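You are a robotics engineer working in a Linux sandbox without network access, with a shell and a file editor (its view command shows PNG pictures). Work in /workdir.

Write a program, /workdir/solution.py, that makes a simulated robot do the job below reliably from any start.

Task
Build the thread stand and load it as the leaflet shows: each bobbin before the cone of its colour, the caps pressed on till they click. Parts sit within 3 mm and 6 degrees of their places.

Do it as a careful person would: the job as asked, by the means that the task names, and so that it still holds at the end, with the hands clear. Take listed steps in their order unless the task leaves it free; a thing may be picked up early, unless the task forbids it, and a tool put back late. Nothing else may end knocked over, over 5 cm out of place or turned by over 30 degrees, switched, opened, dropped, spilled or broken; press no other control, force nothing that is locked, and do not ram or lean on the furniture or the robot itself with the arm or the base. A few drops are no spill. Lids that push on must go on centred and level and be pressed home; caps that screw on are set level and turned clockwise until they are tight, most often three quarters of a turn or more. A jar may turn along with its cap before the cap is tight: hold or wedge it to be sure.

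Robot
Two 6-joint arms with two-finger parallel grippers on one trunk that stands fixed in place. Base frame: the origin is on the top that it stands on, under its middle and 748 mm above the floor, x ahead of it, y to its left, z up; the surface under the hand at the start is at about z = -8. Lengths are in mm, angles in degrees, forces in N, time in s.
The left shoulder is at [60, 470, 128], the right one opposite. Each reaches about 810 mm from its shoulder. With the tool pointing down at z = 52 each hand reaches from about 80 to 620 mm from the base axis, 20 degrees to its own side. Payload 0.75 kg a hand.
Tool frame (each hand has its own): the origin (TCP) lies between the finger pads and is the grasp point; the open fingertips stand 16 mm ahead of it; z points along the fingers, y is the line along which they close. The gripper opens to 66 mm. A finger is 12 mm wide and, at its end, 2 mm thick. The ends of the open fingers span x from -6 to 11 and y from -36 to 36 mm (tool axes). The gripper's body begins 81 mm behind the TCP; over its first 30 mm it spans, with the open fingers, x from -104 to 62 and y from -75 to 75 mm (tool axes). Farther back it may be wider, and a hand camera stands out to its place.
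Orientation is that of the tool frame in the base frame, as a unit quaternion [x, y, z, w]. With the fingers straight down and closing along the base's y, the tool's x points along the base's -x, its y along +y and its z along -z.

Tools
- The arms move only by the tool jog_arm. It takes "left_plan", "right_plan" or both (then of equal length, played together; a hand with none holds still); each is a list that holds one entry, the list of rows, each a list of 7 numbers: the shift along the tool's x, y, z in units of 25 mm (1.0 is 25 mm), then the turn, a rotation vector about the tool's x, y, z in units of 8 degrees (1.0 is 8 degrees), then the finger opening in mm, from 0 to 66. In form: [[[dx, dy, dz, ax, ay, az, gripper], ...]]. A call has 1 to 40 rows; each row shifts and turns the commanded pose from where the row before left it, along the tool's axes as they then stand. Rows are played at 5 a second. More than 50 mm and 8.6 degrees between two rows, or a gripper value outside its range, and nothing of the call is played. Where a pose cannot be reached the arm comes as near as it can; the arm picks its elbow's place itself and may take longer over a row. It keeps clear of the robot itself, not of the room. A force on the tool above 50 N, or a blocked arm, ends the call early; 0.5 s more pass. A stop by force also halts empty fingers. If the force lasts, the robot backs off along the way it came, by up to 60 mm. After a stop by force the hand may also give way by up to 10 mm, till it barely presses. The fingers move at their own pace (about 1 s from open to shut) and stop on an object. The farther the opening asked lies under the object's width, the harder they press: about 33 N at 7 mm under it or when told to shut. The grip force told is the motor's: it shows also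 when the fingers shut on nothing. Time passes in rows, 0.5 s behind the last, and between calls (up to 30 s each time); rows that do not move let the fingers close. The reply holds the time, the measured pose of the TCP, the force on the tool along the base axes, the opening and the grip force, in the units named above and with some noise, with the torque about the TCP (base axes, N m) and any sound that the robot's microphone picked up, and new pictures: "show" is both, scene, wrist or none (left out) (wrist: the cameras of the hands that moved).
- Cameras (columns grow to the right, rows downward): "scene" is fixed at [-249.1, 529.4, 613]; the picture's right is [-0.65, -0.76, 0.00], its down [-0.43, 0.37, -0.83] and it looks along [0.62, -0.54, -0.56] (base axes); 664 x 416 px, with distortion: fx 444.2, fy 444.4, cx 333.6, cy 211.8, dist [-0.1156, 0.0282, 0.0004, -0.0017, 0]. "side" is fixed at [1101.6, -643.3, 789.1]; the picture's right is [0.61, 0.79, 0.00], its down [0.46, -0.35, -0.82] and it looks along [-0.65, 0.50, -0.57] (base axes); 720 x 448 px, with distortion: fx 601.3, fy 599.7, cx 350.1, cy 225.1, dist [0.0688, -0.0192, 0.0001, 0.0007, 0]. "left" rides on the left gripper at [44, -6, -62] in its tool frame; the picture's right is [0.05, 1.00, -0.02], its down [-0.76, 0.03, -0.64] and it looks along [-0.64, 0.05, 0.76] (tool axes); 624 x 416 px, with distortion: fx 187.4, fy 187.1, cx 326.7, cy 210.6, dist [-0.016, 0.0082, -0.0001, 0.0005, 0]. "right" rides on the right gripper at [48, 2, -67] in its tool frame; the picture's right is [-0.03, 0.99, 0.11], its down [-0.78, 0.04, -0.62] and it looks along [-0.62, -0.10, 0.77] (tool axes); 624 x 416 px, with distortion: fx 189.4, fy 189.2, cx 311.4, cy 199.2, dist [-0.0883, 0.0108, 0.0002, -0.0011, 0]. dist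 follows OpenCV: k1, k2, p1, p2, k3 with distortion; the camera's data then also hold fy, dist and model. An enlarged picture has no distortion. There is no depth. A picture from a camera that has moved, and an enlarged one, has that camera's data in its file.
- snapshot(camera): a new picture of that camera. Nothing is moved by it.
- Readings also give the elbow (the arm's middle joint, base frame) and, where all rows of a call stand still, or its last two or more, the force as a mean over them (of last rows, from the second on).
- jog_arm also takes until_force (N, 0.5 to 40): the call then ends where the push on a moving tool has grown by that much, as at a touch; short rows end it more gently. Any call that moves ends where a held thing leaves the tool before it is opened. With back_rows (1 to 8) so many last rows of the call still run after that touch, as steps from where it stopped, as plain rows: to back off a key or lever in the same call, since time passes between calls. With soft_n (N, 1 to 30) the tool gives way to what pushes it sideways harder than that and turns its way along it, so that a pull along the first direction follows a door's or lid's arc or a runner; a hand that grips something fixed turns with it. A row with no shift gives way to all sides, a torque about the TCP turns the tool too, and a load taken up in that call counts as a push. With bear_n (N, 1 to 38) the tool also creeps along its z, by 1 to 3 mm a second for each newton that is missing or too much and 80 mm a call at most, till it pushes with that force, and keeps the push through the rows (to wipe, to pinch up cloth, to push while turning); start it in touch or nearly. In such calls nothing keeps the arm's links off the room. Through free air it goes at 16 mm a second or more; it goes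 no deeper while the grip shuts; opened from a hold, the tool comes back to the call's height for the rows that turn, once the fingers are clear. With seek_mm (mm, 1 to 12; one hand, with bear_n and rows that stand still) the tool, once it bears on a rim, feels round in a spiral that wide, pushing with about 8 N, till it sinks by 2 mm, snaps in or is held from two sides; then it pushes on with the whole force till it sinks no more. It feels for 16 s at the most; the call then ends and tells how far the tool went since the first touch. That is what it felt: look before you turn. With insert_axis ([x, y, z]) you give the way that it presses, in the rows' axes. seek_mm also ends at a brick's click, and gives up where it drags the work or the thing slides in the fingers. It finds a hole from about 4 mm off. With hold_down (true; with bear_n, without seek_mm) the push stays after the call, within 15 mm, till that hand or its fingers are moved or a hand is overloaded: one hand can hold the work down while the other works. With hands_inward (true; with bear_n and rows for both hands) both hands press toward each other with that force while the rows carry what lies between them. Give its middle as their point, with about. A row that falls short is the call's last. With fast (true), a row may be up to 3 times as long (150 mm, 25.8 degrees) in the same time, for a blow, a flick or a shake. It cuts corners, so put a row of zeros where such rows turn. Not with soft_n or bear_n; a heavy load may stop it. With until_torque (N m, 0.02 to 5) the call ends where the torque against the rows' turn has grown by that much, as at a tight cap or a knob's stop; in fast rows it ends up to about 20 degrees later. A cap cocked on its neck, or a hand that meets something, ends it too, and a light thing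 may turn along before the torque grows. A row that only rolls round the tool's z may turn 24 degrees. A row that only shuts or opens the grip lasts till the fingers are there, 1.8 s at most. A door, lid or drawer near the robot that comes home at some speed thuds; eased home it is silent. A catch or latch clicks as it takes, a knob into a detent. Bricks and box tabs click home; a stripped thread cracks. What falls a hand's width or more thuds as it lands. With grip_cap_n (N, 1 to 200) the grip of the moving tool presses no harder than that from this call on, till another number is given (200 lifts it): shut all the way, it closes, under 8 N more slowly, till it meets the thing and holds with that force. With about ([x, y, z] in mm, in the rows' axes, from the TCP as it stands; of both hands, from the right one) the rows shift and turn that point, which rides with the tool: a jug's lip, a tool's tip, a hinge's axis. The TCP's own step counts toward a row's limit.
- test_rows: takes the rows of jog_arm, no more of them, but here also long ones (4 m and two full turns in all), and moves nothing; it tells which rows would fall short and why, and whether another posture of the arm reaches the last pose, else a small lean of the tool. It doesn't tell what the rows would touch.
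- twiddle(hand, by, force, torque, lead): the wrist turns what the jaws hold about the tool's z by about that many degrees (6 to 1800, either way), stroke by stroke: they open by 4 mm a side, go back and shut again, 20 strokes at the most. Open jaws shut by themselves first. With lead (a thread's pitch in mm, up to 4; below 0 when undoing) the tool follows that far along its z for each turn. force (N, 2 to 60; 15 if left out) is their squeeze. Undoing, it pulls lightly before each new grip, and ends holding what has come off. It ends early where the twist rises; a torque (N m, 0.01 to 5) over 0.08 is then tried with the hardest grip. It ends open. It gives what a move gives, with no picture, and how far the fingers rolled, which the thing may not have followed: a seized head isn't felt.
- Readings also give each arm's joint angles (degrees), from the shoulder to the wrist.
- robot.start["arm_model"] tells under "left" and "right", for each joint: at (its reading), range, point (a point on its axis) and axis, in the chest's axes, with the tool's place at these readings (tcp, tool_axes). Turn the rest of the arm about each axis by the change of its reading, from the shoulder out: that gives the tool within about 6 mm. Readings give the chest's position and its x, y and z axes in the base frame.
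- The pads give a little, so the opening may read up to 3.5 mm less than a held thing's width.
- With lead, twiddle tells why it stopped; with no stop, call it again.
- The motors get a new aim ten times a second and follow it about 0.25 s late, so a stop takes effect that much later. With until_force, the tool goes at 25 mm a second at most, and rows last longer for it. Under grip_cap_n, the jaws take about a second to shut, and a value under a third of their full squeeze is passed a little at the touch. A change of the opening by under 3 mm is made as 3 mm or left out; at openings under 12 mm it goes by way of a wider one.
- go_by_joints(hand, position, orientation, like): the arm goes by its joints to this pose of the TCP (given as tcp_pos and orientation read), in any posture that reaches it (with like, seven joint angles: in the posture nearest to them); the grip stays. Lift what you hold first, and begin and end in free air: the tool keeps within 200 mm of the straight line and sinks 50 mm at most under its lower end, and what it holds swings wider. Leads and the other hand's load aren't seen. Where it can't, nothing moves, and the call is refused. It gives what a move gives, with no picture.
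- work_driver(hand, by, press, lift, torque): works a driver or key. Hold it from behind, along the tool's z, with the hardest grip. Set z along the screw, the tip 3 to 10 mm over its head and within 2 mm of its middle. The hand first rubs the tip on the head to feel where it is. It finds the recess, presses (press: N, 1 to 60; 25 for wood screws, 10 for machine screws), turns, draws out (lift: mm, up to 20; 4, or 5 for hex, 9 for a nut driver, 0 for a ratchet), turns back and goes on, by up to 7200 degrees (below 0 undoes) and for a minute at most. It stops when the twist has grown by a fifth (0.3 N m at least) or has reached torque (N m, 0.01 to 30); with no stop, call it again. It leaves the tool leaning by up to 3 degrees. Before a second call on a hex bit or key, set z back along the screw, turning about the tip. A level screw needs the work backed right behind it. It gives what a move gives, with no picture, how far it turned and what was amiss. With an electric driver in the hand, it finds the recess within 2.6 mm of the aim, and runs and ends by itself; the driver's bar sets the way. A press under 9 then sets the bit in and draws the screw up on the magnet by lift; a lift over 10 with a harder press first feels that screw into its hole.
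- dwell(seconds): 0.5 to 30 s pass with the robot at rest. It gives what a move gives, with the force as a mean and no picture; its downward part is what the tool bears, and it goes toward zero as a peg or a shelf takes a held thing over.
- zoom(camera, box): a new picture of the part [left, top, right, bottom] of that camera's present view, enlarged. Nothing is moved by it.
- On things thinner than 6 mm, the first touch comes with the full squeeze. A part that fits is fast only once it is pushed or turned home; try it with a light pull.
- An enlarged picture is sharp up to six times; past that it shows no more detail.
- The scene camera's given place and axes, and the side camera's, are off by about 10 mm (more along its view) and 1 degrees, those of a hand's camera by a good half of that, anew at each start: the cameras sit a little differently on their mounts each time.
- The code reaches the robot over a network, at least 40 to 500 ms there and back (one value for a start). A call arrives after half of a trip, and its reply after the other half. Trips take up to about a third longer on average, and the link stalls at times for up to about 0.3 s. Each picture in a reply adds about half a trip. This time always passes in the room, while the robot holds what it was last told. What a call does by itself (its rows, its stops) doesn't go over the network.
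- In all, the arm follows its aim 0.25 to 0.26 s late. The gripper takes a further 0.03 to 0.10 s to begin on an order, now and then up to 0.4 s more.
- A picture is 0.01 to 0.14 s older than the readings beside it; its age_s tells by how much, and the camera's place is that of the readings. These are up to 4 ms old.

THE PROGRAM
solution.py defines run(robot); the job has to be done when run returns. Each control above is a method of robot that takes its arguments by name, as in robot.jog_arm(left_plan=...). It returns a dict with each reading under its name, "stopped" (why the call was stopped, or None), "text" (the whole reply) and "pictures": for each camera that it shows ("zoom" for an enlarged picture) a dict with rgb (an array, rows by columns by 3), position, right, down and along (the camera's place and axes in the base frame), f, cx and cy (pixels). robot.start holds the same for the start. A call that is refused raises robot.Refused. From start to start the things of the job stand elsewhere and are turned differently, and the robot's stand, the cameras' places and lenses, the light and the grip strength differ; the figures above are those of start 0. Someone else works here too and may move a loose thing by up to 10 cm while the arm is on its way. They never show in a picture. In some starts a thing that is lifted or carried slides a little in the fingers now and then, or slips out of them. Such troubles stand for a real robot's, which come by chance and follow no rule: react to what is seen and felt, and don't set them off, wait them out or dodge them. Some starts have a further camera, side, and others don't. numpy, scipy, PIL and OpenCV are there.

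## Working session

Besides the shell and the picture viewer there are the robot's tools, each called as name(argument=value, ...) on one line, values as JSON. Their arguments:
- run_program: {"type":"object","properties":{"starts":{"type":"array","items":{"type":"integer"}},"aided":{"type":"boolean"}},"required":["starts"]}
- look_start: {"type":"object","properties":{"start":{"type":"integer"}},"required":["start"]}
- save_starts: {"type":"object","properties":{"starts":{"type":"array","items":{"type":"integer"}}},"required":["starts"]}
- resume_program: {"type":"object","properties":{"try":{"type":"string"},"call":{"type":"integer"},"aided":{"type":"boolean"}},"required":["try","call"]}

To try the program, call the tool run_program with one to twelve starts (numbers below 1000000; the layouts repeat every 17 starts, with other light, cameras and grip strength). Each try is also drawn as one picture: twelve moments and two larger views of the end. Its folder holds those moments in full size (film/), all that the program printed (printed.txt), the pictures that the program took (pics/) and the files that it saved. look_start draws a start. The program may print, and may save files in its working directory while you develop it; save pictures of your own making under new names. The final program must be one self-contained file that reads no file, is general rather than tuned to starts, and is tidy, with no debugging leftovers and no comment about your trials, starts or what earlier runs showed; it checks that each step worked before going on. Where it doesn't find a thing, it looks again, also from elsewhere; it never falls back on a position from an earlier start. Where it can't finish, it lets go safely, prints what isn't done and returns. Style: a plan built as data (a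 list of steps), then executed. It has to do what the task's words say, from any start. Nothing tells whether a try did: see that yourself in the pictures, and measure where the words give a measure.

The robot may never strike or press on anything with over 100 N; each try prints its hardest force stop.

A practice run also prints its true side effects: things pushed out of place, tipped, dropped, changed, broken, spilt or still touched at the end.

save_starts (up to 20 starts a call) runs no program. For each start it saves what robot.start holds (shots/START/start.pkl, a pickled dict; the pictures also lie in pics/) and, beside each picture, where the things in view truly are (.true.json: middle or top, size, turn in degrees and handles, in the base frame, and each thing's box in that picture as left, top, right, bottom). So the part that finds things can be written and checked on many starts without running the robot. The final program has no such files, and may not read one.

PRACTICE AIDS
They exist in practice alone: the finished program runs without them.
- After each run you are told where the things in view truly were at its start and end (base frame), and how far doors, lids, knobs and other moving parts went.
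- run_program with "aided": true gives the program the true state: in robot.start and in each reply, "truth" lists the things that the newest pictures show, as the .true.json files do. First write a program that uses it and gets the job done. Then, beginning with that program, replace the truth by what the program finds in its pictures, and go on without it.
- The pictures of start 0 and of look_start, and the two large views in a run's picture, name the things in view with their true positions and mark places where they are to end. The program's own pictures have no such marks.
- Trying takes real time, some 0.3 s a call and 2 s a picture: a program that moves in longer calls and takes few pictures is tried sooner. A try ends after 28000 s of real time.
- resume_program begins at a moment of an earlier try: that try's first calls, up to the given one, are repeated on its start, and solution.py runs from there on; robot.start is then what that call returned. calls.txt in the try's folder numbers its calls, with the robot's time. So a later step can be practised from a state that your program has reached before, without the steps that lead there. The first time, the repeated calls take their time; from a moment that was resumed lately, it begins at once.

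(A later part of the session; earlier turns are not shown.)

```bash
cd /workdir && cat src/00_head.py src/10_geometry.py src/20_vision.py
```

```text
"""Builds the thread stand and loads it as its leaflet shows.

The hand cameras are first calibrated on the stand and on the fingers. Each part is then found,
gripped, measured in the fingers, lined up with its seat by sight, seated and checked.
Lengths are in mm and angles in degrees; poses are 4 x 4 matrices.
"""
import contextlib
import itertools
import re
from collections import namedtuple
from functools import cache, cached_property

import cv2
import numpy as np
from numpy.linalg import inv, norm
from scipy.ndimage import gaussian_filter1d, maximum_filter
from scipy.spatial import ConvexHull
from scipy.spatial.transform import Rotation
# ------------------------------------------------------------------------------------- poses

UP = np.array([0.0, 0.0, 1.0])


def frame(rotation, position):
    pose = np.eye(4)
    pose[:3, :3] = rotation
    pose[:3, 3] = position
    return pose


def shift(x=0.0, y=0.0, z=0.0):
    return frame(np.eye(3), (x, y, z))


def turn(axis, degrees):
    i, j = {"x": (1, 2), "y": (2, 0), "z": (0, 1)}[axis]
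    pose = np.eye(4)
    pose[i, i] = pose[j, j] = np.cos(np.radians(degrees))
    pose[j, i] = np.sin(np.radians(degrees))
    pose[i, j] = -pose[j, i]
    return pose


def nudge(step):
    """The pose for six numbers: a shift and a rotation vector."""
    return frame(cv2.Rodrigues(np.radians(step[3:6]))[0], step[:3])


def offset(pose):
    """The six numbers for a pose; the inverse of nudge."""
    return np.r_[pose[:3, 3], Rotation.from_matrix(pose[:3, :3]).as_rotvec(degrees=True)]


def carry(pose, points):
    return np.asarray(points) @ pose[:3, :3].T + pose[:3, 3]


def unit(vectors):
    return vectors / (norm(vectors, axis=-1, keepdims=True) + 1e-9)


def angle(a, b):
    return np.degrees(np.arccos(np.clip(unit(a) @ unit(b), -1, 1)))


def bearing(vector):
    return np.degrees(np.arctan2(vector[1], vector[0]))


def lattice(xs, ys, zs):
    return np.stack(np.meshgrid(xs, ys, zs, indexing="ij"), -1).reshape(-1, 3).astype(float)


def spread(half, step):
    count = int(half / step + 1e-6)
    return step * np.arange(-count, count + 1)


# ------------------------------------------------------------------------------------ shapes

def line(start, end, count):
    """Samples of a straight edge, each a point and its tangent."""
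    start, along = np.array(start, float), np.subtract(end, start)
    points = start + (np.arange(count)[:, None] + 0.5) / count * along
    return np.hstack([points, np.tile(unit(along), (count, 1))])


def ring(radius, z, count, x=0.0, y=0.0):
    """Samples of a level circle."""
    a = 2 * np.pi * (np.arange(count) + 0.5) / count
    cos, sin, zero = np.cos(a), np.sin(a), np.zeros(count)
    return np.stack([x + radius * cos, y + radius * sin, z + zero, -sin, cos, zero], 1)


def rectangle(half_x, half_y, z, step, x=0.0, y=0.0):
    corners = [(x + i * half_x, y + j * half_y, z) for i, j in ((1, -1), (1, 1), (-1, 1), (-1, -1))]
    return np.vstack([line(a, b, max(5, int(norm(np.subtract(a, b)) / step)))
                      for a, b in zip(corners, corners[1:] + corners[:1])])


class Shape:
    """A body of convex pieces, known in a picture by its marks and, at its contour, by its rims."""

    lying, reversible = 90.0, False

    def __init__(self, pieces, marks=(), scale=1.0, rims=()):
        self.pieces = [scale * np.array(piece) for piece in pieces]
        self.scale, self.corners = scale, np.vstack(self.pieces)
        self.middle = (self.corners.min(0) + self.corners.max(0)) / 2
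        self.radius = norm(self.corners - self.middle, axis=1).max()
        self.height = self.corners[:, 2].max()
        self.hulls = [np.unique(ConvexHull(piece).equations.round(5), axis=0) for piece in self.pieces]
        self.marks, self.rims = (np.vstack([np.zeros((0, 6)), *edges]) * ([scale] * 3 + [1] * 3)
                                 for edges in (marks, rims))

    @cached_property
    def inside(self):
        """Points that fill the body."""
        step = min(self.radius / 6, 7)
        points = self.middle + lattice(*(spread(half, step) for half in np.ptp(self.corners, axis=0) / 2))
        return points[self.clearance(points) < -0.5]

    @cached_property
    def points(self):
        """Points that stand for the body in checks of clearance."""
        return np.vstack([self.corners, self.inside])

    def clearance(self, points):
        """About how far each point is outside the body."""
        return np.min([(points @ hull[:, :3].T + hull[:, 3]).max(1) for hull in self.hulls], 0)

    def hides(self, points, eye, margin):
        """Which points the body, grown by margin, hides from the eye."""
        hidden = np.zeros(len(points), bool)
        for hull in self.hulls:
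            near = points @ hull[:, :3].T + hull[:, 3] - margin
            slope = (eye - points) @ hull[:, :3].T + 1e-9
            crossing = -near / slope
            enters = np.where(slope < 0, crossing, 0).max(1)
            leaves = np.where(slope > 0, crossing, 1).min(1)
            hidden |= enters < leaves
        return hidden

    def contour(self, eye):
        return self.rims

    def outline(self, eye):
        """The edge samples that show from the eye, each with the side (1 or -1; 0 for a mark) that is outside."""
        contour = self.contour(eye)
        sights = unit(contour[:, :3] - eye)
        shown = ~self.hides(contour[:, :3] + 5 * sights, eye, -0.05)
        contour, sights = contour[shown], sights[shown]
        beside = contour[:, :3] + 25 * sights + 0.8 * unit(np.cross(contour[:, 3:], sights))
        marks = self.marks[~self.hides(self.marks[:, :3], eye, -0.5)]
        return np.vstack([np.c_[contour, 1 - 2 * self.hides(beside, eye, 0)], np.c_[marks, np.zeros(len(marks))]])


class Lathe(Shape):
    """A turned body: convex sections, each a list of (radius, z), and circles marked on it."""

    def __init__(self, sections, marks=(), scale=1.0):
        pieces = [np.vstack([ring(r, z, 16)[:, :3] for r, z in section]) for section in sections]
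        super().__init__(pieces, [ring(r, z, int(10 + 1.5 * r)) for r, z in marks], scale)
        self.sections = [scale * np.array(section, float) for section in sections]
        self.rims = np.vstack([ring(r, z, int(14 + 2 * r)) for r, z in np.vstack(self.sections)])

    def contour(self, eye):
        samples = [self.rims]
        reach, facing = np.hypot(eye[0], eye[1]) + 1e-6, np.arctan2(eye[1], eye[0])
        for section in self.sections:
            for (r0, z0), (r1, z1) in zip(section, section[1:]):
                cosine = (r0 + (r1 - r0) * (eye[2] - z0) / (z1 - z0)) / reach
                if z1 - z0 < 2 or abs(cosine) >= 1:
                    continue
                count = 1 + int(0.45 * (z1 - z0) * reach / norm(eye - z0 * UP))
                for a in (facing - np.arccos(cosine), facing + np.arccos(cosine)):
                    out = np.array([np.cos(a), np.sin(a), 0])
                    samples.append(line(r0 * out + z0 * UP, r1 * out + z1 * UP, count))
        return np.vstack(samples)

    @cached_property
    def reversible(self):
        radii = np.vstack(self.sections)[:, 0]
        return bool((radii == radii[::-1]).all())

    @cached_property
    def lying(self):
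        """How far the axis leans when the body lies on its side."""
        profile = np.vstack(self.sections)
        hull = profile[ConvexHull(profile).vertices]
        outward, upward = max(np.roll(hull, -1, axis=0) - hull, key=lambda side: side[1])
        return 90 - np.degrees(np.arctan2(outward, upward))

    @cached_property
    def underside(self):
        """Points along the side on which the body lies."""
        radii, heights = np.vstack(self.sections).T
        more = np.arange(3, self.height, 6)
        radii, heights = np.r_[radii, np.interp(more, heights, radii)], np.r_[heights, more]
        return np.c_[radii, 0 * radii, np.clip(heights, 3, self.height - 3)]


class Body(namedtuple("Body", "shape pose")):
    """A shape at a pose."""

    @property
    def middle(self):
        return carry(self.pose, self.shape.middle)

    @property
    def corners(self):
        return carry(self.pose, self.shape.corners)

    @cached_property
    def bounds(self):
        return self.corners.min(0), self.corners.max(0)

    def clearance(self, points):
        return self.shape.clearance((points - self.pose[:3, 3]) @ self.pose[:3, :3])


def resting(shape, place, lean, yaw):
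    """The pose of a shape that rests with its middle over a place."""
    pose = turn("z", yaw) @ turn("y", lean) @ shift(*-shape.middle)
    return shift(*place - carry(pose, shape.corners)[:, 2].min() * UP) @ pose


PITCH = np.array([105.0, 35.0, -35.0, -105.0])      # the stand's four stations, left to right
HOLE_X, PEG_X, SOCKET_X = 6.0, -46.0, 52.0
PLATE, SOCKET = 22.0, 66.0


def kit(scale):
    """The kit's shapes. The stand's origin is the middle of its top, a part's that of its foot."""
    stand_pieces = [lattice((-66, 66), (-145, 145), (-PLATE, 0)),
                    lattice((SOCKET_X - 9.8, SOCKET_X + 9.8), (-9.8, 9.8), (0, SOCKET))]
    stand_edges = [rectangle(66, 145, 0, 6), ring(7.0, SOCKET, 16, SOCKET_X),
                   *(ring(5.4, 0, 14, HOLE_X, y) for y in PITCH)]
    bar_edges = [rectangle(9, 120, 14, 8), ring(4.4, 14, 20),
                 *(ring(2.5, 14, 8, 0, y) for y in PITCH)]
    return {
        "stand": Shape(stand_pieces, stand_edges, scale),
        "bar": Shape([lattice((-9, 9), (-120, 120), (0, 14))], bar_edges, scale,
                     [rectangle(9, 120, 0, 8)]),
        "socket": Shape(stand_pieces[1:], [ring(7.3, SOCKET, 30, SOCKET_X)], scale,
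                        [rectangle(9.8, 9.8, SOCKET, 2.5, SOCKET_X),
                         *(line(foot, foot + SOCKET * UP, 14) for foot in stand_pieces[1][::2])]),
        "peg": Lathe([[(2.75, 0), (2.75, 12.8), (1.55, 14)]], [(2.75, 12.8)], scale),
        "bobbin": Lathe([[(10, 0), (10.25, 0.25), (10.25, 0.8)], [(9.05, 0.8), (9.05, 10.9)],
                         [(10.25, 10.9), (10.25, 11.45), (10, 11.7)]], [(3.3, 0.45), (3.3, 11.25)], scale),
        "pin": Lathe([[(3.8, 0), (5, 1.2), (5, 14)], [(16, 14.2), (16, 17.4), (15.4, 18)],
                      [(6, 18), (6, 96.2), (4.2, 98)]], [], scale),
        "cone": Lathe([[(21, 0), (21, 3)], [(19.8, 3), (16.8, 60)],
                       [(11.2, 60), (11.2, 65.3), (10.5, 66)]],
                      [(7.2, 0), (19.8, 3), (11.25, 60.05), (7.2, 66)], scale),
        "cap": Lathe([[(12.5, 0), (13, 0.5), (13, 17), (11, 19)]], [(6.4, 0), (11, 19)], scale),
        "mast": Lathe([[(5.8, 0), (7, 1.2), (7, 20)], [(9, 20), (9, 23.3), (8.3, 24)],
                       [(7, 24), (7, 84)], [(9, 84), (9, 88)],
                       [(4, 88), (4, 100.8), (2.8, 102)]], [], scale),
    }


TABLE_Z, BLOCK_Z = -28.0, -6.0
DRAWING = turn("y", 29.7) @ shift(0, -97, 45.5) @ turn("y", -90) @ np.diag([0.52, 0.52, 0.52, 1])


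def furnishings(scale):
    """The shapes around the stand, in the tray's frame, which is the stand's when that is centred."""
    rims = [lattice(xs, ys, (TABLE_Z, -16.5)) for xs, ys in (
        ((-171, -165), (-380, 380)), ((123, 129), (-380, 380)),
        ((-171, 129), (-380, -374)), ((-171, 129), (374, 380)))]
    block = lattice((-12, 104), (190, 366), (-PLATE, BLOCK_Z))
    return {
        "table": Shape([lattice((-500, 450), (-700, 700), (-60, TABLE_Z))], [], scale),
        "tray": Shape([lattice((-171, 129), (-380, 380), (TABLE_Z, -PLATE))], [], scale),
        "rim": Shape(rims, [], scale),
        "block": Shape([block], [], scale),
        "landmarks": Shape([*rims, block], [rectangle(58, 88, BLOCK_Z, 8, 46, 278)], scale,
                           [rectangle(150 - k, 380 - k, -16.5, 9, -21) for k in (0, 6)]),
    }


def leaflet(scale):
    """The leaflet, marked with its view from above. Its origin is the middle of its front edge."""
    drawn = np.vstack([rectangle(66, 145, 0, 16), rectangle(9, 120, 0, 24, SOCKET_X),
                       *(ring(21, 0, 12, HOLE_X, y) for y in PITCH),
                       *(ring(10.25, 0, 10, PEG_X, y) for y in PITCH)])
    drawn = np.hstack([carry(DRAWING, drawn[:, :3]), unit(drawn[:, 3:] @ DRAWING[:3, :3].T)])
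    easel = np.vstack([lattice((0, 195), (-212, 212), [0]), lattice([154.3], (-212, 212), [270])])
    return Shape([easel + [0.3, 0, 0]], [drawn], scale)


# A finger's corners in the tool's frame; y counts outward from half the opening.
FINGER = {
    "tip_near": (8.44, 0.18, 15.84), "tip_far": (-1.44, 0.13, 16.16), "tip_out": (8.65, 1.37, 15.87),
    "knee_in": (18.0, 6.5, -36.7), "knee_out": (19.25, 23.04, -36.36),
    "root_far": (-26.4, 7.54, -50.78), "root_out": (-26.4, 26.0, -55.0),
    "window_tip": (2.39, 1.64, -2.34), "window_far": (-17.5, 7.35, -55.39),
    "window_near": (10.0, 6.37, -43.18),
}
PADS = np.array([3.5, 0.0, 8.0])       # the middle of the grip
FINGER_EDGES = [("tip_near", "tip_far", 10), ("tip_out", "knee_out", 14),
                ("tip_far", "root_far", 14), ("window_tip", "window_far", 10),
                ("window_tip", "window_near", 10)]


def fingers(opening):
    pieces, edges = [], []
    for side in (-1, 1):
        at = {name: (x, side * (y + opening / 2), z) for name, (x, y, z) in FINGER.items()}
        pieces.append(list(at.values()))
        pieces.append(lattice((-27, 25), side * (opening / 2 + np.array([7, 27])), (-64, -40)))
        edges += [line(at[a], at[b], count) for a, b, count in FINGER_EDGES]
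    return Shape(pieces, edges)
# ------------------------------------------------------------------------------------ vision

RIM = 2.0       # of edges this close together, the outermost is taken for a contour
BLOOM = 1.4     # how far blur moves an edge toward its dark side, by its contrast


class Picture:
    """A camera's picture with its lens and the pose from which it is believed to be taken."""

    def __init__(self, data):
        self.lens = np.array([[data["f"], 0, data["cx"]],
                              [0, data.get("fy", data["f"]), data["cy"]], [0, 0, 1.0]])
        self.rgb = np.array(data["rgb"], np.float32)
        if data.get("dist") is not None:
            self.rgb = cv2.undistort(self.rgb, self.lens, np.array(data["dist"], float))
        self.size = np.array(self.rgb.shape[1::-1])
        self.pose = frame(np.transpose([data["right"], data["down"], data["along"]]),
                          data["position"])
        self.joints = None
        self.fingers = None     # as a body in the camera's frame
        self.widened = {}

    @property
    def eye(self):
        return self.pose[:3, 3]

    def project(self, points):
        local = (np.asarray(points) - self.eye) @ (self.pose[:3, :3] @ self.lens.T)
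        depth = local[..., 2:]
        return np.where(depth > 5, local[..., :2] / np.maximum(depth, 5), -1e4)

    def per_mm(self, points):
        """Pixels to the millimetre at these points."""
        return self.lens[0, 0] / np.maximum((points - self.eye) @ self.pose[:3, 2], 5)

    def rays(self, pixels):
        return np.c_[pixels, np.ones(len(pixels))] @ (self.pose[:3, :3] @ inv(self.lens)).T

    def shows(self, points, blockers=()):
        """Which points lie in the picture with no finger or other blocker in front of them."""
        pixels = self.project(points)
        shown = ((pixels > 3) & (pixels < self.size - 4)).all(-1)
        if self.fingers:
            blockers = [*blockers, (self.fingers.shape, self.pose @ self.fingers.pose)]
        return shown & ~self.blocked(points, blockers)

    def blocked(self, points, blockers):
        hidden, sights = np.zeros(len(points), bool), unit(points - self.eye)
        for shape, pose in blockers:
            towards = carry(pose, shape.middle) - self.eye
            near = towards @ towards - (sights @ towards) ** 2 < shape.radius ** 2
            if near.any():
                back = inv(pose)
                margin = 0.5 if shape.radius < 90 else -1.5     # a base does not hide what is on it
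                hidden[near] |= shape.hides(carry(back, points[near]), carry(back, self.eye), margin)
        return hidden

    def colours(self, pixels):
        flat = np.float32(pixels).reshape(-1, pixels.shape[-2], 2)
        found = cv2.remap(self.rgb, flat, None, cv2.INTER_LINEAR, borderMode=cv2.BORDER_REPLICATE)
        return found.reshape(*pixels.shape[:-1], 3)

    def outline(self, body, blockers=()):
        """The points of a body's outline that show, their pixels, the normals and the outer sides."""
        samples = body.shape.outline(carry(inv(body.pose), self.eye))
        samples = samples[self.shows(carry(body.pose, samples[:, :3]), blockers)]
        points = carry(body.pose, samples[:, :3])
        pixels = self.project(points)
        along = unit(self.project(carry(body.pose, samples[:, :3] + 0.1 * samples[:, 3:6])) - pixels)
        return points, pixels, along[:, ::-1] * [1, -1], samples[:, 6]

    def edges_across(self, pixels, normals, reach):
        """The offsets and strengths (0 to 1) of the edges met along each normal."""
        steps = spread(reach + 2, 0.5)
        rays = pixels[:, None] + steps[:, None] * normals[:, None]
        aside = 1.5 * (normals[:, ::-1] * [1, -1])[:, None]
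        left, middle, right = (self.colours(rays + k * aside) for k in (-1, 0, 1))
        level, slope = (gaussian_filter1d(left + middle + right, 1.8, axis=1, order=k) for k in (0, 1))
        across = norm(slope, axis=2) / 2.6
        lengthwise = norm(gaussian_filter1d(right - left, 1.8, axis=1), axis=2)[:, 1:-1] / 5.2
        before, here, after = across[:, :-2], across[:, 1:-1], across[:, 2:]
        peak = (here > before) & (here >= after) & (here > self.grain) & (here > 1.5 * lengthwise)
        fine = 0.25 * (before - after) / np.minimum(before - 2 * here + after, -1e-6)
        fine += BLOOM * (slope.sum(2) / (level.sum(2) + 20))[:, 1:-1]
        return steps[1:-1] + peak * fine, peak * here / (here + 3 * self.grain)

    def gradients(self):
        smooth = cv2.GaussianBlur(self.rgb, (0, 0), 0.7)
        return [cv2.Sobel(smooth, -1, dx, 1 - dx, scale=1 / 8) for dx in (1, 0)]

    @cached_property
    def grain(self):
        """The slope of brightness that noise alone reaches."""
        across, down = self.gradients()
        return 0.4 + 1.5 * np.sqrt(np.percentile((across ** 2 + down ** 2).mean(2)[::3, ::3], 30))

    @cached_property
    def strokes(self):
        """Eight maps of the thinned edges' strength (0 to 200), one for each direction of the normal."""
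        across, down = self.gradients()
        double = ((across + 1j * down) ** 2).mean(2)
        slope, normal = np.sqrt(abs(double)), np.angle(double) / 2
        rows, columns = np.indices(slope.shape, np.float32)
        for sign in (-1, 1):
            beside = cv2.remap(np.sqrt(abs(double)), columns + sign * np.cos(normal),
                               rows + sign * np.sin(normal), cv2.INTER_LINEAR)
            slope = slope * (slope >= beside)
        strength = slope ** 2 / (slope ** 2 + (1.6 * self.grain) ** 2)
        return [np.uint8(0.5 + 200 * strength * np.clip(2.6 * np.cos(2 * normal - k * np.pi / 4) - 1.4, 0, 1))
                for k in range(8)]

    def edge_maps(self, slack):
        """The strokes, widened by slack (pixels); 255 where nothing can be seen."""
        radius = max(1, int(round(slack)))
        if radius not in self.widened:
            disc = cv2.getStructuringElement(cv2.MORPH_ELLIPSE, (2 * radius + 1,) * 2)
            maps = np.array([cv2.GaussianBlur(cv2.dilate(stroke, disc), (0, 0), 0.5 * radius)
                             for stroke in self.strokes])
            maps[:, ~self.unhidden] = 255
            self.widened = dict([*self.widened.items()][-2:]) | {radius: maps}
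        return self.widened[radius]

    @cached_property
    def unhidden(self):
        width, height = self.size
        rows, columns = np.linspace(0, height - 1, 70), np.linspace(0, width - 1, 104)
        shown = self.shows(self.eye + 300 * self.rays(lattice(rows, columns, [0])[:, 1::-1]))
        return cv2.resize(np.float32(shown).reshape(70, 104), (width, height)) > 0.9


def scan(pictures, body, moves, slack, blockers=()):
    """How much of a body's outline lies within slack (mm) of edges, for each of many shifts."""
    hits, seen = np.zeros(len(moves)), np.zeros(len(moves))
    for picture in pictures:
        samples = body.shape.outline(carry(inv(body.pose), picture.eye))
        samples = samples[~picture.blocked(carry(body.pose, samples[:, :3]), blockers)]
        samples = samples[::1 + len(samples) // 75]
        if len(samples) < 8:
            continue
        points = carry(body.pose, samples[:, :3])
        along = picture.project(points + 0.1 * samples[:, 3:6] @ body.pose[:3, :3].T) \
            - picture.project(points)
        direction = np.round(np.arctan2(along[:, 1], along[:, 0]) * 8 / np.pi + 4).astype(int) % 8
        maps = picture.edge_maps(min(slack * picture.per_mm(points).min(), 12))
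        to_picture = picture.pose[:3, :3] @ picture.lens.T
        u, v, depth = (np.float32((points - picture.eye) @ axis) + np.float32(moves @ axis)[:, None]
                       for axis in to_picture.T)
        column, row = (np.clip(w / np.maximum(depth, 1) + 0.5, 0, size - 1).astype(np.int32)
                       for w, size in zip((u, v), picture.size))
        found = maps[direction, row, column]
        hits += (found * (found < 255)).mean(1) / 200
        seen += (found < 255).mean(1)
    return hits / (seen + 0.5)


Match = namedtuple("Match", "pose step covariance support count")


def fit(picture, body, pivot, covariance, reach, blockers=(), start=None):
    """Moves a body till its outline lies on the picture's edges.

    The body shifts and turns in the pivot's frame, as far as the covariance lets it. Edges are
    first sought within reach (mm). The match's support is the share of the outline that found one.
    """
    prior, relative = inv(covariance), inv(pivot) @ body.pose
    step = np.zeros(6) if start is None else offset(inv(pivot) @ start @ inv(relative))
    information, support = prior, np.zeros(1)
    for width in np.geomspace(reach, 0.5, 4):
        at = pivot @ nudge(step)
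        points, pixels, normals, outside = picture.outline(Body(body.shape, at @ relative), blockers)
        if len(points) < 8:
            return Match(body.pose, np.zeros(6), covariance, 0.0, 0)
        window = np.hypot(width * picture.per_mm(points), 1.5)
        normals[outside < 0] *= -1
        rim = int(2 * RIM * picture.per_mm(points).mean())
        offsets, strengths = picture.edges_across(pixels, normals, min(1.3 * window.max() + rim / 2, 60))
        beyond = np.zeros_like(strengths)
        for k in range(1, rim):
            beyond[:, :-k] = np.maximum(beyond[:, :-k], strengths[:, k:])
        outermost = 1 - abs(outside[:, None]) * np.clip(4 * beyond - 1.3, 0, 0.95)
        local, rows = carry(inv(at), points), np.arange(len(points))
        slopes = np.stack([((picture.project(carry(pivot @ nudge(step + tiny), local)) - pixels)
                            * normals).sum(1) * 100 for tiny in 0.01 * np.eye(6)], 1)
        slopes[np.abs(slopes).max(1) > 1e3] = 0
        change = np.zeros(6)
        for narrowing in (0.7, 0.6, 0.5, 0.4):
            sigma = narrowing * window
            misses = offsets - (slopes @ change)[:, None]
            votes = strengths * np.exp(-0.5 * (misses / sigma[:, None]) ** 2)
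            best, support = (votes * outermost).argmax(1), votes.max(1)
            weighted = slopes.T * (votes * outermost)[rows, best] / sigma ** 2
            information = weighted @ slopes + prior
            change = np.linalg.solve(information, weighted @ offsets[rows, best] - prior @ step)
        step = step + change
    return Match(pivot @ nudge(step) @ relative, step, inv(information),
                 np.minimum(support / 0.35, 1).mean(), len(support))


def leeway(*sigmas):
    """The covariance for how far each of a pose's six numbers may be off."""
    return np.diag(np.square(sigmas, dtype=float))


def seek(picture, body, reach, turning=0.0, blockers=()):
    """Fits a resting body that may be this far (mm, degrees) from where it is thought to be."""
    outline = carry(body.pose, body.shape.outline(carry(inv(body.pose), picture.eye))[:, :3])
    pivot, extent = shift(*outline.mean(0)), norm(outline - outline.mean(0), axis=1).max()
    step = np.clip(reach / 25, 1, 2.5)
    close = step == 1 and picture.per_mm(pivot[:3, 3]) > 2.8        # then its size tells its height
    moves = lattice(spread(reach, step), spread(reach, step), (-3, 0, 3) if close else [0])
    found = []
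    for yaw in spread(turning, 100 * step / extent):
        pose = pivot @ turn("z", yaw) @ inv(pivot) @ body.pose
        scores = scan([picture], Body(body.shape, pose), moves, step, blockers)
        scores -= 0.03 * norm(moves, axis=1) / reach
        found.append((scores.max(), shift(*moves[scores.argmax()]), pose))
    _, move, pose = max(found, key=lambda entry: entry[0])
    upright = abs(pose[2, 2]) > 0.99        # else it may lean on something
    doubt = leeway(2, 2, 1.5 if close else 0.3, 0.6, 0.6, 3) if upright else leeway(3, 3, 3 if close else 1, 3, 3, 3)
    return fit(picture, Body(body.shape, move @ pose), move @ pivot, doubt, 1.5 + step, blockers)


def plate_guesses(picture, guess):
    """Poses at which a pale plate with a row of four holes shows near the guess, best first."""
    stand = kit(1.0)["stand"]
    xs, ys = spread(230, 2.5), spread(330, 2.5)
    ground = lattice(xs, ys, [0])
    places = carry(guess, ground)
    pale = picture.colours(picture.project(places).reshape(len(xs), len(ys), 2)).min(2)
    shown = picture.shows(places).reshape(pale.shape)
    level = np.percentile(pale[shown], [35, 95]).mean()
    pale = np.float32(np.tanh((pale - level) / 25) * shown)
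    us, vs = spread(100, 2.5), spread(175, 2.5)
    found = []
    for size, yaw in itertools.product(np.arange(0.82, 1.15, 0.03), spread(24, 2)):
        x, y, _ = carry(turn("z", -yaw), lattice(us, vs, [0]) / size).T
        outside = np.maximum(abs(x) - stand.corners[:, 0].max(), abs(y) - stand.corners[:, 1].max())
        hole = np.hypot(x - HOLE_X, np.abs(y[:, None] - PITCH).min(1))
        pattern = np.select([hole < 6, hole < 10, abs(outside) < 10], [-5, 3, -np.sign(outside)])
        scores = cv2.matchTemplate(pale, np.float32(pattern).reshape(len(us), -1), cv2.TM_CCORR)
        i, j = np.unravel_index(scores.argmax(), scores.shape)
        pose = guess @ shift(xs[i] - us[0], ys[j] - vs[0]) @ turn("z", yaw)
        pose[:3, 3] = picture.eye + (pose[:3, 3] - picture.eye) / size
        found.append((scores[i, j] / size, pose))
    return [pose for _, pose in sorted(found, key=lambda entry: -entry[0])[:6]]
```

```bash
cd /workdir && cat src/30_arm.py src/40_scene.py
```

```text
# ------------------------------------------------------------------------------- calibration

class Trouble(Exception):
    """A step did not work out; the job may try it again."""


class Calibration:
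    """A Kalman filter over the places of stand and tray, their size, and both arms' errors."""

    WORK = [60, 80, 15, 10, 0.05,                   # the stand's x, y, z, yaw and size
            60, 80, 10]                             # the tray's x, y and yaw
    ARM = [1.2, 1.2, 1.2, 3, 2, 3,                  # joint offsets
           3, 3, 3, 0.5, 0.5, 0.01,                 # the arm's foot
           3.5, 3.5, 6, 0.4, 0.4, 0.4,              # the camera's mount
           0.5, 0.3]                                # sag of shoulder and wrist

    def __init__(self):
        self.state = np.r_[330, 0, 20, 0, 1, 330, 0, 0, np.zeros(2 * len(self.ARM))]
        self.scale = 1.0        # that of the shapes in use
        self.forget()

    def forget(self):
        self.covariance = leeway(*self.WORK, *self.ARM, *self.ARM)

    def errors(self, index, state=None):
        return (self.state if state is None else state)[len(self.WORK):].reshape(2, -1)[index]

    def stand(self, state=None):
        x, y, z, yaw = (self.state if state is None else state)[:4]
        return shift(x, y, z) @ turn("z", yaw)

    def tray(self, state=None):
        x, y, z, yaw = (self.state if state is None else state)[[5, 6, 2, 7]]
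        return shift(x, y, z) @ turn("z", yaw)

    def centre_tray(self):
        self.state[5:8] = self.state[[0, 1, 3]]

    def fix_scale(self):
        column = self.covariance[:, 4]
        self.covariance = self.covariance - np.outer(column, column) / column[4]
        self.scale = self.state[4]

    def loosen_stand(self, distance):
        """Allows for the stand having been pushed by about this much."""
        self.covariance[[0, 1, 3], [0, 1, 3]] += np.square([distance, distance, 0.4 * distance])

    def observe(self, picture, shape, seen_at, noise, reach, need, blockers=(), start=None):
        """Fits a shape that seen_at(state) places in the camera's frame, and learns from it.

        Gives its pose in the camera's frame, or None if less than need of its outline is found.
        """
        expected = seen_at(self.state)
        slopes = np.transpose([offset(seen_at(self.state + tiny) @ inv(expected)) * 1e3
                               for tiny in 1e-3 * np.eye(len(self.state))])
        doubt = slopes @ self.covariance @ slopes.T + noise
        match = fit(picture, Body(shape, picture.pose @ expected), picture.pose, doubt, reach,
                    blockers, None if start is None else picture.pose @ start)
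        if match.support < need or match.count < 20:
            return None
        gain = self.covariance @ slopes.T @ inv(doubt)
        self.state = self.state + gain @ match.step
        self.covariance = self.covariance - gain @ (doubt - match.covariance) @ gain.T
        self.covariance = (self.covariance + self.covariance.T) / 2
        return inv(picture.pose) @ match.pose


# -------------------------------------------------------------------------------------- arms

class Arm:
    """One arm: its kinematics, its motion and its hand camera.

    Joint angles here are waist, shoulder, elbow, forearm roll, wrist pitch and wrist roll, zero
    with the arm straight up, as the motors read them. Tool poses are the calibrated, true ones.
    """

    STIFFNESS = np.array([43, 265, 227, 78, 48, 10.4])      # of the joints, in N m a radian

    def __init__(self, robot, name, calibration):
        self.robot, self.name, self.calibration = robot, name, calibration
        self.index, self.side = (0, 1) if name == "left" else (1, -1)
        start = robot.start
        model = start["arm_model"][name]
        chest = frame(np.transpose(start["chest axes"]), start["chest position"])
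        self.shoulder, elbow, wrist = carry(chest, np.array(model["point"])[[1, 3, 5]])
        tool = frame(chest[:3, :3] @ np.transpose(model["tool_axes"]), start[name + "_tcp_pos"])
        tool = nudge(offset(tool))
        self.links = norm(np.diff([self.shoulder, elbow, wrist, tool[:3, 3]], axis=0), axis=1)
        self.joints = self.inverse(tool)
        self.limits = np.delete(model["range"], 2, 0) + [6.0, -6.0]
        self.limits[1:3] += (self.joints[1:3] - np.take(model["at"], [1, 3]))[:, None]
        self.limits[2, 0], self.limits[4, 0] = 12, 8      # clear of a straight elbow and wrist
        self.full_view = Picture(start["pictures"][name])
        self.mount = nudge(offset(inv(tool) @ self.full_view.pose))
        self.aim = tool
        self.order = self.opening = start[name + "_width"]
        self.force = np.zeros(3)
        self.clicked = False
        # Friction makes each joint trail: its aim leads by an amount learnt for either direction.
        self.rising = np.ones(6, int)
        self.lead = np.array([[-0.2, -1.3, -1.1, -0.2, -0.5, -0.2], [0.2, 0.0, 0.0, 0.2, 0.1, 0.2]])
        # Rows count from the commanded pose, so that is first set to a known one.
        self.call("go_by_joints", hand=name, position=start[name + "_tcp_pos"],
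                  orientation=start[name + "_orientation"], like=start[name + "_joint angles"])

    def call(self, control, **arguments):
        try:
            return getattr(self.robot, control)(**arguments)
        except self.robot.Refused as refusal:
            raise Trouble(f"refused: {refusal}") from None

    # Kinematics as read.

    def chain(self, joints):
        """The poses of elbow, wrist and tool."""
        elbow = shift(*self.shoulder) @ turn("z", joints[0]) @ turn("y", joints[1]) \
            @ shift(z=self.links[0])
        wrist = elbow @ turn("y", joints[2]) @ shift(z=self.links[1]) @ turn("z", joints[3])
        return elbow, wrist, wrist @ turn("y", joints[4]) @ turn("z", joints[5]) @ shift(z=self.links[2])

    def inverse(self, tool):
        upper, fore, hand = self.links
        wrist = tool[:3, 3] - hand * tool[:3, 2] - self.shoulder
        elbow = np.arccos(np.clip((wrist @ wrist - upper ** 2 - fore ** 2) / (2 * upper * fore), -1, 1))
        shoulder = np.arctan2(np.hypot(*wrist[:2]), wrist[2]) \
            - np.arctan2(fore * np.sin(elbow), upper + fore * np.cos(elbow))
        waist = bearing(wrist)
        rest = (turn("z", waist) @ turn("y", np.degrees(shoulder + elbow))).T @ tool
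        return np.r_[waist, np.degrees([shoulder, elbow, np.arctan2(rest[1, 2], rest[0, 2]),
                                        np.arctan2(np.hypot(*rest[:2, 2]), rest[2, 2]),
                                        np.arctan2(rest[2, 1], -rest[2, 0])])]

    # Kinematics as calibrated.

    def foot(self, errors):
        return shift(*self.shoulder) @ nudge(errors[6:12]) @ shift(*-self.shoulder)

    @staticmethod
    def bend(joints, errors):
        upper, fore, hand = np.sin(np.radians(np.cumsum(joints[[1, 2, 4]])))
        return errors[:6] + [0, errors[18] * (upper + fore - 1.5), 0, 0, errors[19] * hand, 0]

    def tool(self, joints=None, state=None):
        joints = self.joints if joints is None else joints
        errors = self.calibration.errors(self.index, state)
        return self.foot(errors) @ self.chain(joints + self.bend(joints, errors))[2]

    def lens_pose(self, state=None):
        """The camera in the tool's frame."""
        return self.mount @ nudge(self.calibration.errors(self.index, state)[12:18])

    def camera(self, joints=None, state=None):
        return self.tool(joints, state) @ self.lens_pose(state)

    def posture(self, tool):
        """The joint angles that put the tool there, or None if it is out of reach."""
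        errors = self.calibration.errors(self.index)
        joints = self.inverse(inv(self.foot(errors)) @ tool)
        joints -= self.bend(joints - errors[:6], errors)
        within = (joints > self.limits[:, 0]) & (joints < self.limits[:, 1])
        return joints if within.all() else None

    # Motion.

    def play(self, aims):
        """Sends the commanded pose through these poses."""
        for first in range(0, len(aims), 40):
            poses = [self.aim, *aims[first:first + 40]]
            rows = [[*(offset(inv(a) @ b) / [25, 25, 25, 8, 8, 8]).round(8).tolist(), float(self.order)]
                    for a, b in zip(poses, poses[1:])]
            reply = self.call("jog_arm", **{self.name + "_plan": [rows]})
            read = frame(Rotation.from_quat(reply[self.name + "_orientation"]).as_matrix(),
                         reply[self.name + "_tcp_pos"])
            self.joints, self.aim = self.inverse(read), poses[-1]
            self.opening = reply[self.name + "_width"]
            self.force = np.array(reply[self.name + "_contact_force"])
            self.clicked |= bool(re.search("heard:.*(snap|click)", reply["text"]))
            if reply["stopped"]:
                self.aim = read
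                raise Trouble(reply["stopped"].split(";")[0])

    def drive(self, aims, pace):
        """Takes the joints' aim through these postures at this pace (mm a row), easing in and out."""
        aims = [self.inverse(self.aim), *aims]
        poses = [self.chain(joints)[2] for joints in aims]
        lengths = [max(norm(a[:3, 3] - b[:3, 3]) / pace, np.abs(p - q).sum() / 8, np.abs(p - q)[:2].max() / 3, 0.05)
                   for a, b, p, q in zip(poses, poses[1:], aims, aims[1:])]
        marks = np.r_[0, np.cumsum(lengths)]
        count = int(marks[-1] + min(marks[-1], 2) + 2)
        speeds = np.minimum(np.minimum(np.arange(count) + 0.7, np.arange(count)[::-1] + 0.5), 2.2)
        times = marks[-1] * np.cumsum(speeds) / speeds.sum()
        rows = np.transpose([np.interp(times, marks, column) for column in np.transpose(aims)])
        self.play([self.chain(joints)[2] for joints in rows] + poses[-1:])

    def follow(self, postures, pace=30.0):
        """Moves through the postures, and learns how far the joints trail."""
        aims, last, run = [], self.joints, np.zeros(6)
        for joints in postures:
            moving = abs(joints - last) > 0.15
            rising = np.where(moving, joints > last, self.rising)
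            run = run * (rising == self.rising) + moving * abs(joints - last)
            self.rising, last = rising, np.where(moving, joints, last)
            aims.append(joints + self.lead[rising, range(6)])
        self.drive(aims, pace)
        self.lead[self.rising, range(6)] += 0.35 * (run > 1) * np.clip(postures[-1] - self.joints, -1, 1)
        self.lead = np.sort(np.clip(self.lead, -3, 3), axis=0)

    def straight(self, *tools):
        """Postures along straight lines from one tool pose to the next."""
        postures = []
        for start, goal in zip(tools, tools[1:]):
            step = offset(inv(start) @ goal)
            count = 1 + int(norm(step[:3]) / 4 + norm(step[3:]) / 3)
            postures += [self.posture(start @ nudge(t * step)) for t in np.arange(1, count + 1) / count]
        if postures[-1] is None:
            raise Trouble("the place is out of reach")
        return [joints for joints in postures if joints is not None]

    def glide(self, *goals, pace=10.0):
        self.follow(self.straight(self.tool(), *goals), pace)

    def levers(self, point):
        """How far a point of the tool moves (mm) for each degree of each joint."""
        here = carry(self.tool(), point)
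        return np.transpose([100 * (carry(self.tool(self.joints + tiny), point) - here)
                             for tiny in 0.01 * np.eye(6)])

    def steer(self, start, goal, point, pace=3.0):
        """Goes on from start to goal, and makes up for what a point of the tool is off at start.

        A joint that rests or turns back sticks, so the forearm's roll and the joints that are
        moving anyway do the making up.
        """
        way = np.array(self.straight(start, start, goal))
        along = carry(goal, point) - carry(start, point)
        miss = carry(start, point) - carry(self.tool(), point)
        behind = miss @ unit(along)
        miss = np.clip(miss + unit(along) * (np.clip(behind, -norm(along), 3) - behind), -4, 4)
        levers = self.levers(point)
        share = np.minimum(abs(way[-1] - way[0]) * norm(levers, axis=0) / norm(along), 0.6)
        weights = (share + [0.05, 0.05, 0.1, 0.6, 0.3, 0]) ** 2 / (norm(levers, axis=0) ** 2 + 1)
        trim = weights * (levers.T @ np.linalg.solve(levers * weights @ levers.T + 0.01 * np.eye(3), 0.75 * miss))
        aims = self.inverse(self.aim) + trim + way - way[0]
        aims[0] += 0.3 * (aims[1] - aims[0])
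        self.drive(aims, pace)

    def arc_miss(self, point, place):
        """How far the arc on which the shoulder would lower a point of the tool is off a place.

        Also gives what a degree of each joint does about that.
        """
        levers = self.levers(point)
        across = np.c_[np.eye(2), -levers[:2, 1] / levers[2, 1]]
        return across @ (place - carry(self.tool(), point)), across @ levers

    def trim(self, point, move):
        """The turns of two joints near the wrist that shift the arc of a point of the tool sideways."""
        effects, turns = self.arc_miss(point, point)[1], np.zeros(6)
        used = [3, 4 if norm(effects[:, 4]) > 1.3 else 2]
        shares = np.linalg.solve(unit(effects[:, used].T).T, move)
        turns[used] = (shares + 0.3 * np.sign(shares)) * (abs(shares) > 0.2) / norm(effects[:, used], axis=0)
        return turns

    def creep(self, point, place=None, drop=0.0, push=0.0):
        """A small step for a point of the tool: lower by drop (mm), or push down harder (N).

        The shoulder alone lowers it, so that no other joint sticks and slips on the way, while
        the wrist trims its arc toward a place.
        """
        aim, levers = self.inverse(self.aim), self.levers(point)
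        if drop > 0:
            aim[1] = max(aim[1], self.joints[1] + self.lead[1, 1] - 0.5) - drop / levers[2, 1]
        aim -= np.degrees(push * np.degrees(levers[2]) / 1000 / self.STIFFNESS)
        if place is not None:
            miss = self.arc_miss(point, place)[0]
            aim += self.trim(point, 0.6 * miss / max(1, norm(miss) / 2))
        self.play([self.chain(aim)[2]] * 2)

    def wiggle(self, point, radius):
        """Circles with a point of the tool, so that a part that bears on a rim can slide in."""
        sizes = radius * np.sin(np.linspace(0.4, np.pi, 14))
        aims = [self.inverse(self.aim) + self.trim(point, size * np.array([np.cos(k), np.sin(k)]))
                for k, size in enumerate(sizes)]
        self.play([self.chain(aim)[2] for aim in aims])

    def grip(self, opening):
        self.order = opening
        self.play([self.aim] * 3)

    @property
    def holding(self):
        return self.order == 0 and self.opening > 3

    # Sight.

    def sees(self, point):
        """Whether a point, given in the tool's frame, lies in the camera's view."""
        self.full_view.pose = self.lens_pose()
        return self.full_view.shows(point[None])[0]

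    def look(self, points=None):
        """Takes a picture, enlarged to what holds the given points."""
        view = self.full_view
        view.pose = self.camera()
        low, high = np.zeros(2), view.size
        if points is not None:
            pixels = np.clip(view.project(points), 0, view.size)
            span = np.clip((np.ptp(pixels, axis=0) / view.size).max(), 0.25, 1) * view.size
            low = np.clip((pixels.min(0) + pixels.max(0) - span) / 2, 0, view.size - span)
            high = low + span
        reply = self.call("zoom", camera=self.name, box=[int(v) for v in (*low, *high)])
        picture = Picture(reply["pictures"]["zoom"])
        picture.joints = self.inverse(picture.pose @ inv(self.mount))
        picture.fingers = Body(fingers(self.opening), None)
        return self.register(picture)

    def register(self, picture):
        """Gives one of this hand's pictures its pose by the present calibration."""
        picture.pose = self.camera(picture.joints)
        picture.fingers = Body(picture.fingers.shape, inv(self.lens_pose()))
        return picture

    def observe_fingers(self, picture):
        """Learns the camera's mount from where the fingers show."""
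        shape, picture.fingers = picture.fingers.shape, None
        guess = picture.pose @ inv(self.mount)
        moves = lattice(spread(13, 1), spread(13, 1), spread(22, 2))
        scores = scan([picture], Body(shape, guess), moves @ picture.pose[:3, :3].T, 1.5)
        seen = self.calibration.observe(
            picture, shape, lambda state: inv(self.lens_pose(state)),
            leeway(0.2, 0.2, 0.2, 0.15, 0.15, 0.15), 2, 0.75,
            start=shift(*moves[scores.argmax()]) @ inv(self.mount))
        picture.fingers = Body(shape, None)
        picture.widened.clear()
        del picture.unhidden
        self.register(picture)
        return seen is not None

    def observe(self, picture, shape, place, reach, need, blockers=(), start=None):
        """Learns from where a shape at place(state) shows. Gives its pose in the camera's frame."""
        calibration = self.calibration

        def seen_at(state):
            pose = inv(self.camera(picture.joints, state)) @ place(state)
            pose[:3, 3] *= calibration.scale / state[4]
            return pose

        seen = calibration.observe(self.register(picture), shape, seen_at,
                                   leeway(0.5, 0.5, 0.5, 0.12, 0.12, 0.12), reach, need, blockers, start)
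        self.register(picture)
        return seen
# ------------------------------------------------------------------------------------- scene

HUES = {"red": 0, "yellow": 48, "green": 128, "teal": 183, "blue": 225}
COLOURS = ("red", "yellow", "green", "blue")
TILE = 60.0         # the side of the squares in which the table is searched
STUB = 14.0         # how deep a pin or the mast stands in the block


def paint(pictures, points, blockers=()):
    """The names that would do for the colour that the pictures show at these points."""
    colours = np.vstack([np.ones((1, 3))] + [
        picture.colours(picture.project(points))[picture.shows(points, blockers)] for picture in pictures])
    chroma = colours @ np.exp(2j * np.pi * np.arange(3) / 3) / (colours.max(1) + 15)
    vivid = chroma[abs(chroma) >= np.percentile(abs(chroma), 85)].mean()
    names = ["steel"]
    if np.median(abs(chroma)) < 0.42:
        names.append("grey")
    if abs(vivid) > 0.17:
        names.append(max(HUES, key=lambda name: np.cos(np.angle(vivid) - np.radians(HUES[name]))))
    return names


class Part:
    """One of the kit's parts, with what is known of where it is."""

    def __init__(self, kind, colour, shape):
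        self.kind, self.colour, self.shape = kind, colour, shape
        self.pose = None        # None while it is held or lost
        self.seat = None        # its pose in the stand's frame, once it is seated
        self.misses = []        # the tool poses from which the fingers did not get it

    def __str__(self):
        return f"{self.colour} {self.kind}"

    @property
    def body(self):
        return Body(self.shape, self.pose)


class Relief:
    """A map of how high some bodies reach, a cell to the millimetre."""

    ORIGIN, SIZE = np.array([300, 900]), np.array([1200, 1800])

    def __init__(self, bodies):
        pieces = sorted((carry(pose, piece) for shape, pose in bodies for piece in shape.pieces),
                        key=lambda piece: piece[:, 2].max())
        self.heights = np.full(self.SIZE[::-1], pieces[0][:, 2].max(), np.float32)
        for piece in pieces:
            cv2.fillConvexPoly(self.heights, cv2.convexHull(np.int32(piece[:, :2] + self.ORIGIN)), piece[:, 2].max())

    def under(self, points):
        cells = np.clip(points[..., :2] + self.ORIGIN, 0, self.SIZE - 1).astype(int)
        return self.heights[cells[..., 1], cells[..., 0]]


Sighting = namedtuple("Sighting", "kind pose support colours")


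class Scene:
    """What stands where, as far as the pictures have shown it."""

    def __init__(self, calibration):
        self.calibration, self.scale = calibration, calibration.scale
        self.shapes = kit(self.scale) | furnishings(self.scale)
        self.leaflet = Body(leaflet(1.0), calibration.tray() @ self.scaled(170, 0, TABLE_Z))
        contents = [*itertools.product(("bobbin", "cone"), COLOURS), *[("pin", "grey")] * 4,
                    *[("cap", "grey")] * 4, ("mast", "steel"), ("bar", "teal")]
        self.parts = [Part(kind, colour, self.shapes[kind]) for kind, colour in contents]

    def scaled(self, x, y, z):
        return shift(*self.scale * np.array([x, y, z], float))

    def fixture(self, name):
        place = self.calibration.stand if name == "stand" else self.calibration.tray
        return Body(self.shapes[name], place())

    def blockers(self, without=None):
        """The bodies that can hide something, the stand first."""
        for part in self.parts:
            if part.seat is not None:
                part.pose = self.calibration.stand() @ part.seat
        return [self.fixture("stand"), self.fixture("block"), self.leaflet,
                *(part.body for part in self.parts if part.pose is not None and part is not without)]

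    def obstacles(self, without=None):
        """The bodies that the hands keep clear of."""
        return [*self.blockers(without), *map(self.fixture, ("table", "tray", "rim"))]

    @staticmethod
    def best_views(pictures, place, count):
        """The pictures that show most of the surroundings of a place, the best first."""
        around = place + lattice((-25, 0, 25), (-25, 0, 25), (0, 30))
        merits = [picture.shows(around).mean() * min(picture.per_mm(place), 2.5) for picture in pictures]
        return [pictures[k] for k in np.argsort(merits)[::-1][:count] if merits[k] > 0.12]

    def restings(self, kind, lean, yaw, places, relief):
        """How a part would rest at each place: pairs of a pose at the first one and shifts from there."""
        shape, offsets = self.shapes[kind], places - places[0]
        if kind not in ("pin", "mast", "cone") or lean % 180 == 0:
            in_block = self.fixture("block").clearance(places + 5 * UP) < 0
            floors = relief.under(places) - STUB * self.scale * in_block * (kind in ("pin", "mast"))
            return [(resting(shape, places[0], lean, yaw), offsets + np.outer(floors - places[0, 2], UP))]
        # What is long settles at the lean that brings its middle lowest.
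        poses = [resting(shape, places[0], lean + more, yaw) for more in spread(28, 7)]
        sides = np.array([carry(pose, shape.underside) for pose in poses])[:, :, None]
        lifts = (relief.under(sides + offsets) - sides[..., 2]).max(1)
        best = (lifts + [carry(pose, shape.middle)[2:] for pose in poses]).argmin(0)
        return [(poses[k], (offsets + np.outer(lifts[k], UP))[best == k]) for k in np.unique(best)]

    def candidates(self, kind, lean, pictures, tiles):
        """The likeliest poses of a kind of part that rests on one of the tiles at this lean."""
        shape, found = self.shapes[kind], []
        round_about = isinstance(shape, Lathe) and lean % 180 == 0
        yaws = [0] if round_about else np.arange(0, 180 if kind == "bar" else 360, 380 / shape.radius)
        offsets = lattice(spread(TILE / 2, 2), spread(TILE / 2, 2), [0]) @ self.calibration.tray()[:3, :3].T
        offsets = offsets[np.argsort(norm(offsets, axis=1))]
        relief = Relief(body for body in self.obstacles() if body.shape.height < 70 and body.shape.radius > 90)
        for tile in tiles:
            views = self.best_views(pictures, tile, 3 if round_about else 2)
            for yaw in yaws if views else ():
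                for pose, moves in self.restings(kind, lean, yaw, tile + offsets, relief):
                    scores = scan(views, Body(shape, pose), moves, 1.3 if round_about else 2)
                    for _ in range(3 if round_about else 1):
                        best = scores.argmax()
                        found.append((scores[best], shift(*moves[best]) @ pose))
                        scores[norm((moves - moves[best])[:, :2], axis=1) < 12] = 0
        return [pose for score, pose in sorted(found, key=lambda entry: -entry[0])[:25] if score > 0.25]

    def judge(self, kind, pose, pictures, reach=5, without=None):
        """Fits a candidate in the best picture of it, and tries the result in the next best."""
        shape, blockers, matches = self.shapes[kind], self.blockers(without), []
        views = self.best_views(pictures, carry(pose, shape.middle), 2) or pictures[:1]
        turning = 0 if isinstance(shape, Lathe) and abs(pose[2, 2]) > 0.99 else reach
        for picture in views:
            matches.append(seek(picture, Body(shape, pose), reach, turning, blockers))
            pose = matches[0].pose
        counts = np.array([match.count for match in matches])
        support = counts @ [match.support for match in matches] / (counts.sum() + 6)
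        return Sighting(kind, pose, support, paint(views, carry(pose, shape.inside), blockers))

    def forget_moved(self, pictures):
        """Counts as lost the loose parts whose places these pictures show without them."""
        for part in self.parts:
            if part.pose is not None and part.seat is None:
                corners, blockers = part.body.corners, self.blockers(part)
                views = [picture for picture in pictures if picture.shows(corners, blockers).mean() > 0.7]
                if views and self.judge(part.kind, part.pose, views, 8, part).support < 0.5:
                    note("gone", part)
                    part.pose = None

    def sightings(self, kinds, pictures, tiles, tipped):
        """What looks like these kinds of part on the tiles, upright or tipped over."""
        found = []
        for kind in sorted(kinds):
            leans = [self.shapes[kind].lying] + [180] * (kind in ("cap", "cone")) if tipped else [0]
            chance = 0.1 * (tipped and kind in ("cap", "bobbin"))       # a plain oblong fits many things
            for lean in leans:
                for pose in self.candidates(kind, lean, pictures, tiles):
                    sighting = self.judge(kind, pose, pictures)
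                    found.append(sighting._replace(support=sighting.support - chance))
        return found

    def taken(self, sighting):
        """Whether something known fills the place of a sighting."""
        filled = carry(sighting.pose, self.shapes[sighting.kind].inside)
        return any((body.clearance(filled) < (2 if body.shape.radius < 90 else -1)).mean() > 0.3
                   for body in self.blockers())

    def tiles(self, xs, ys):
        """The middles of the squares that cover these ranges, given in the tray's frame."""
        spots = lattice(*(np.arange(low + TILE / 2, high + TILE / 2, TILE) for low, high in (xs, ys)), [0])
        places = carry(self.calibration.tray(), spots - PLATE * self.scale * UP)
        return places[self.leaflet.clearance(places + 40 * UP) > -15]
```

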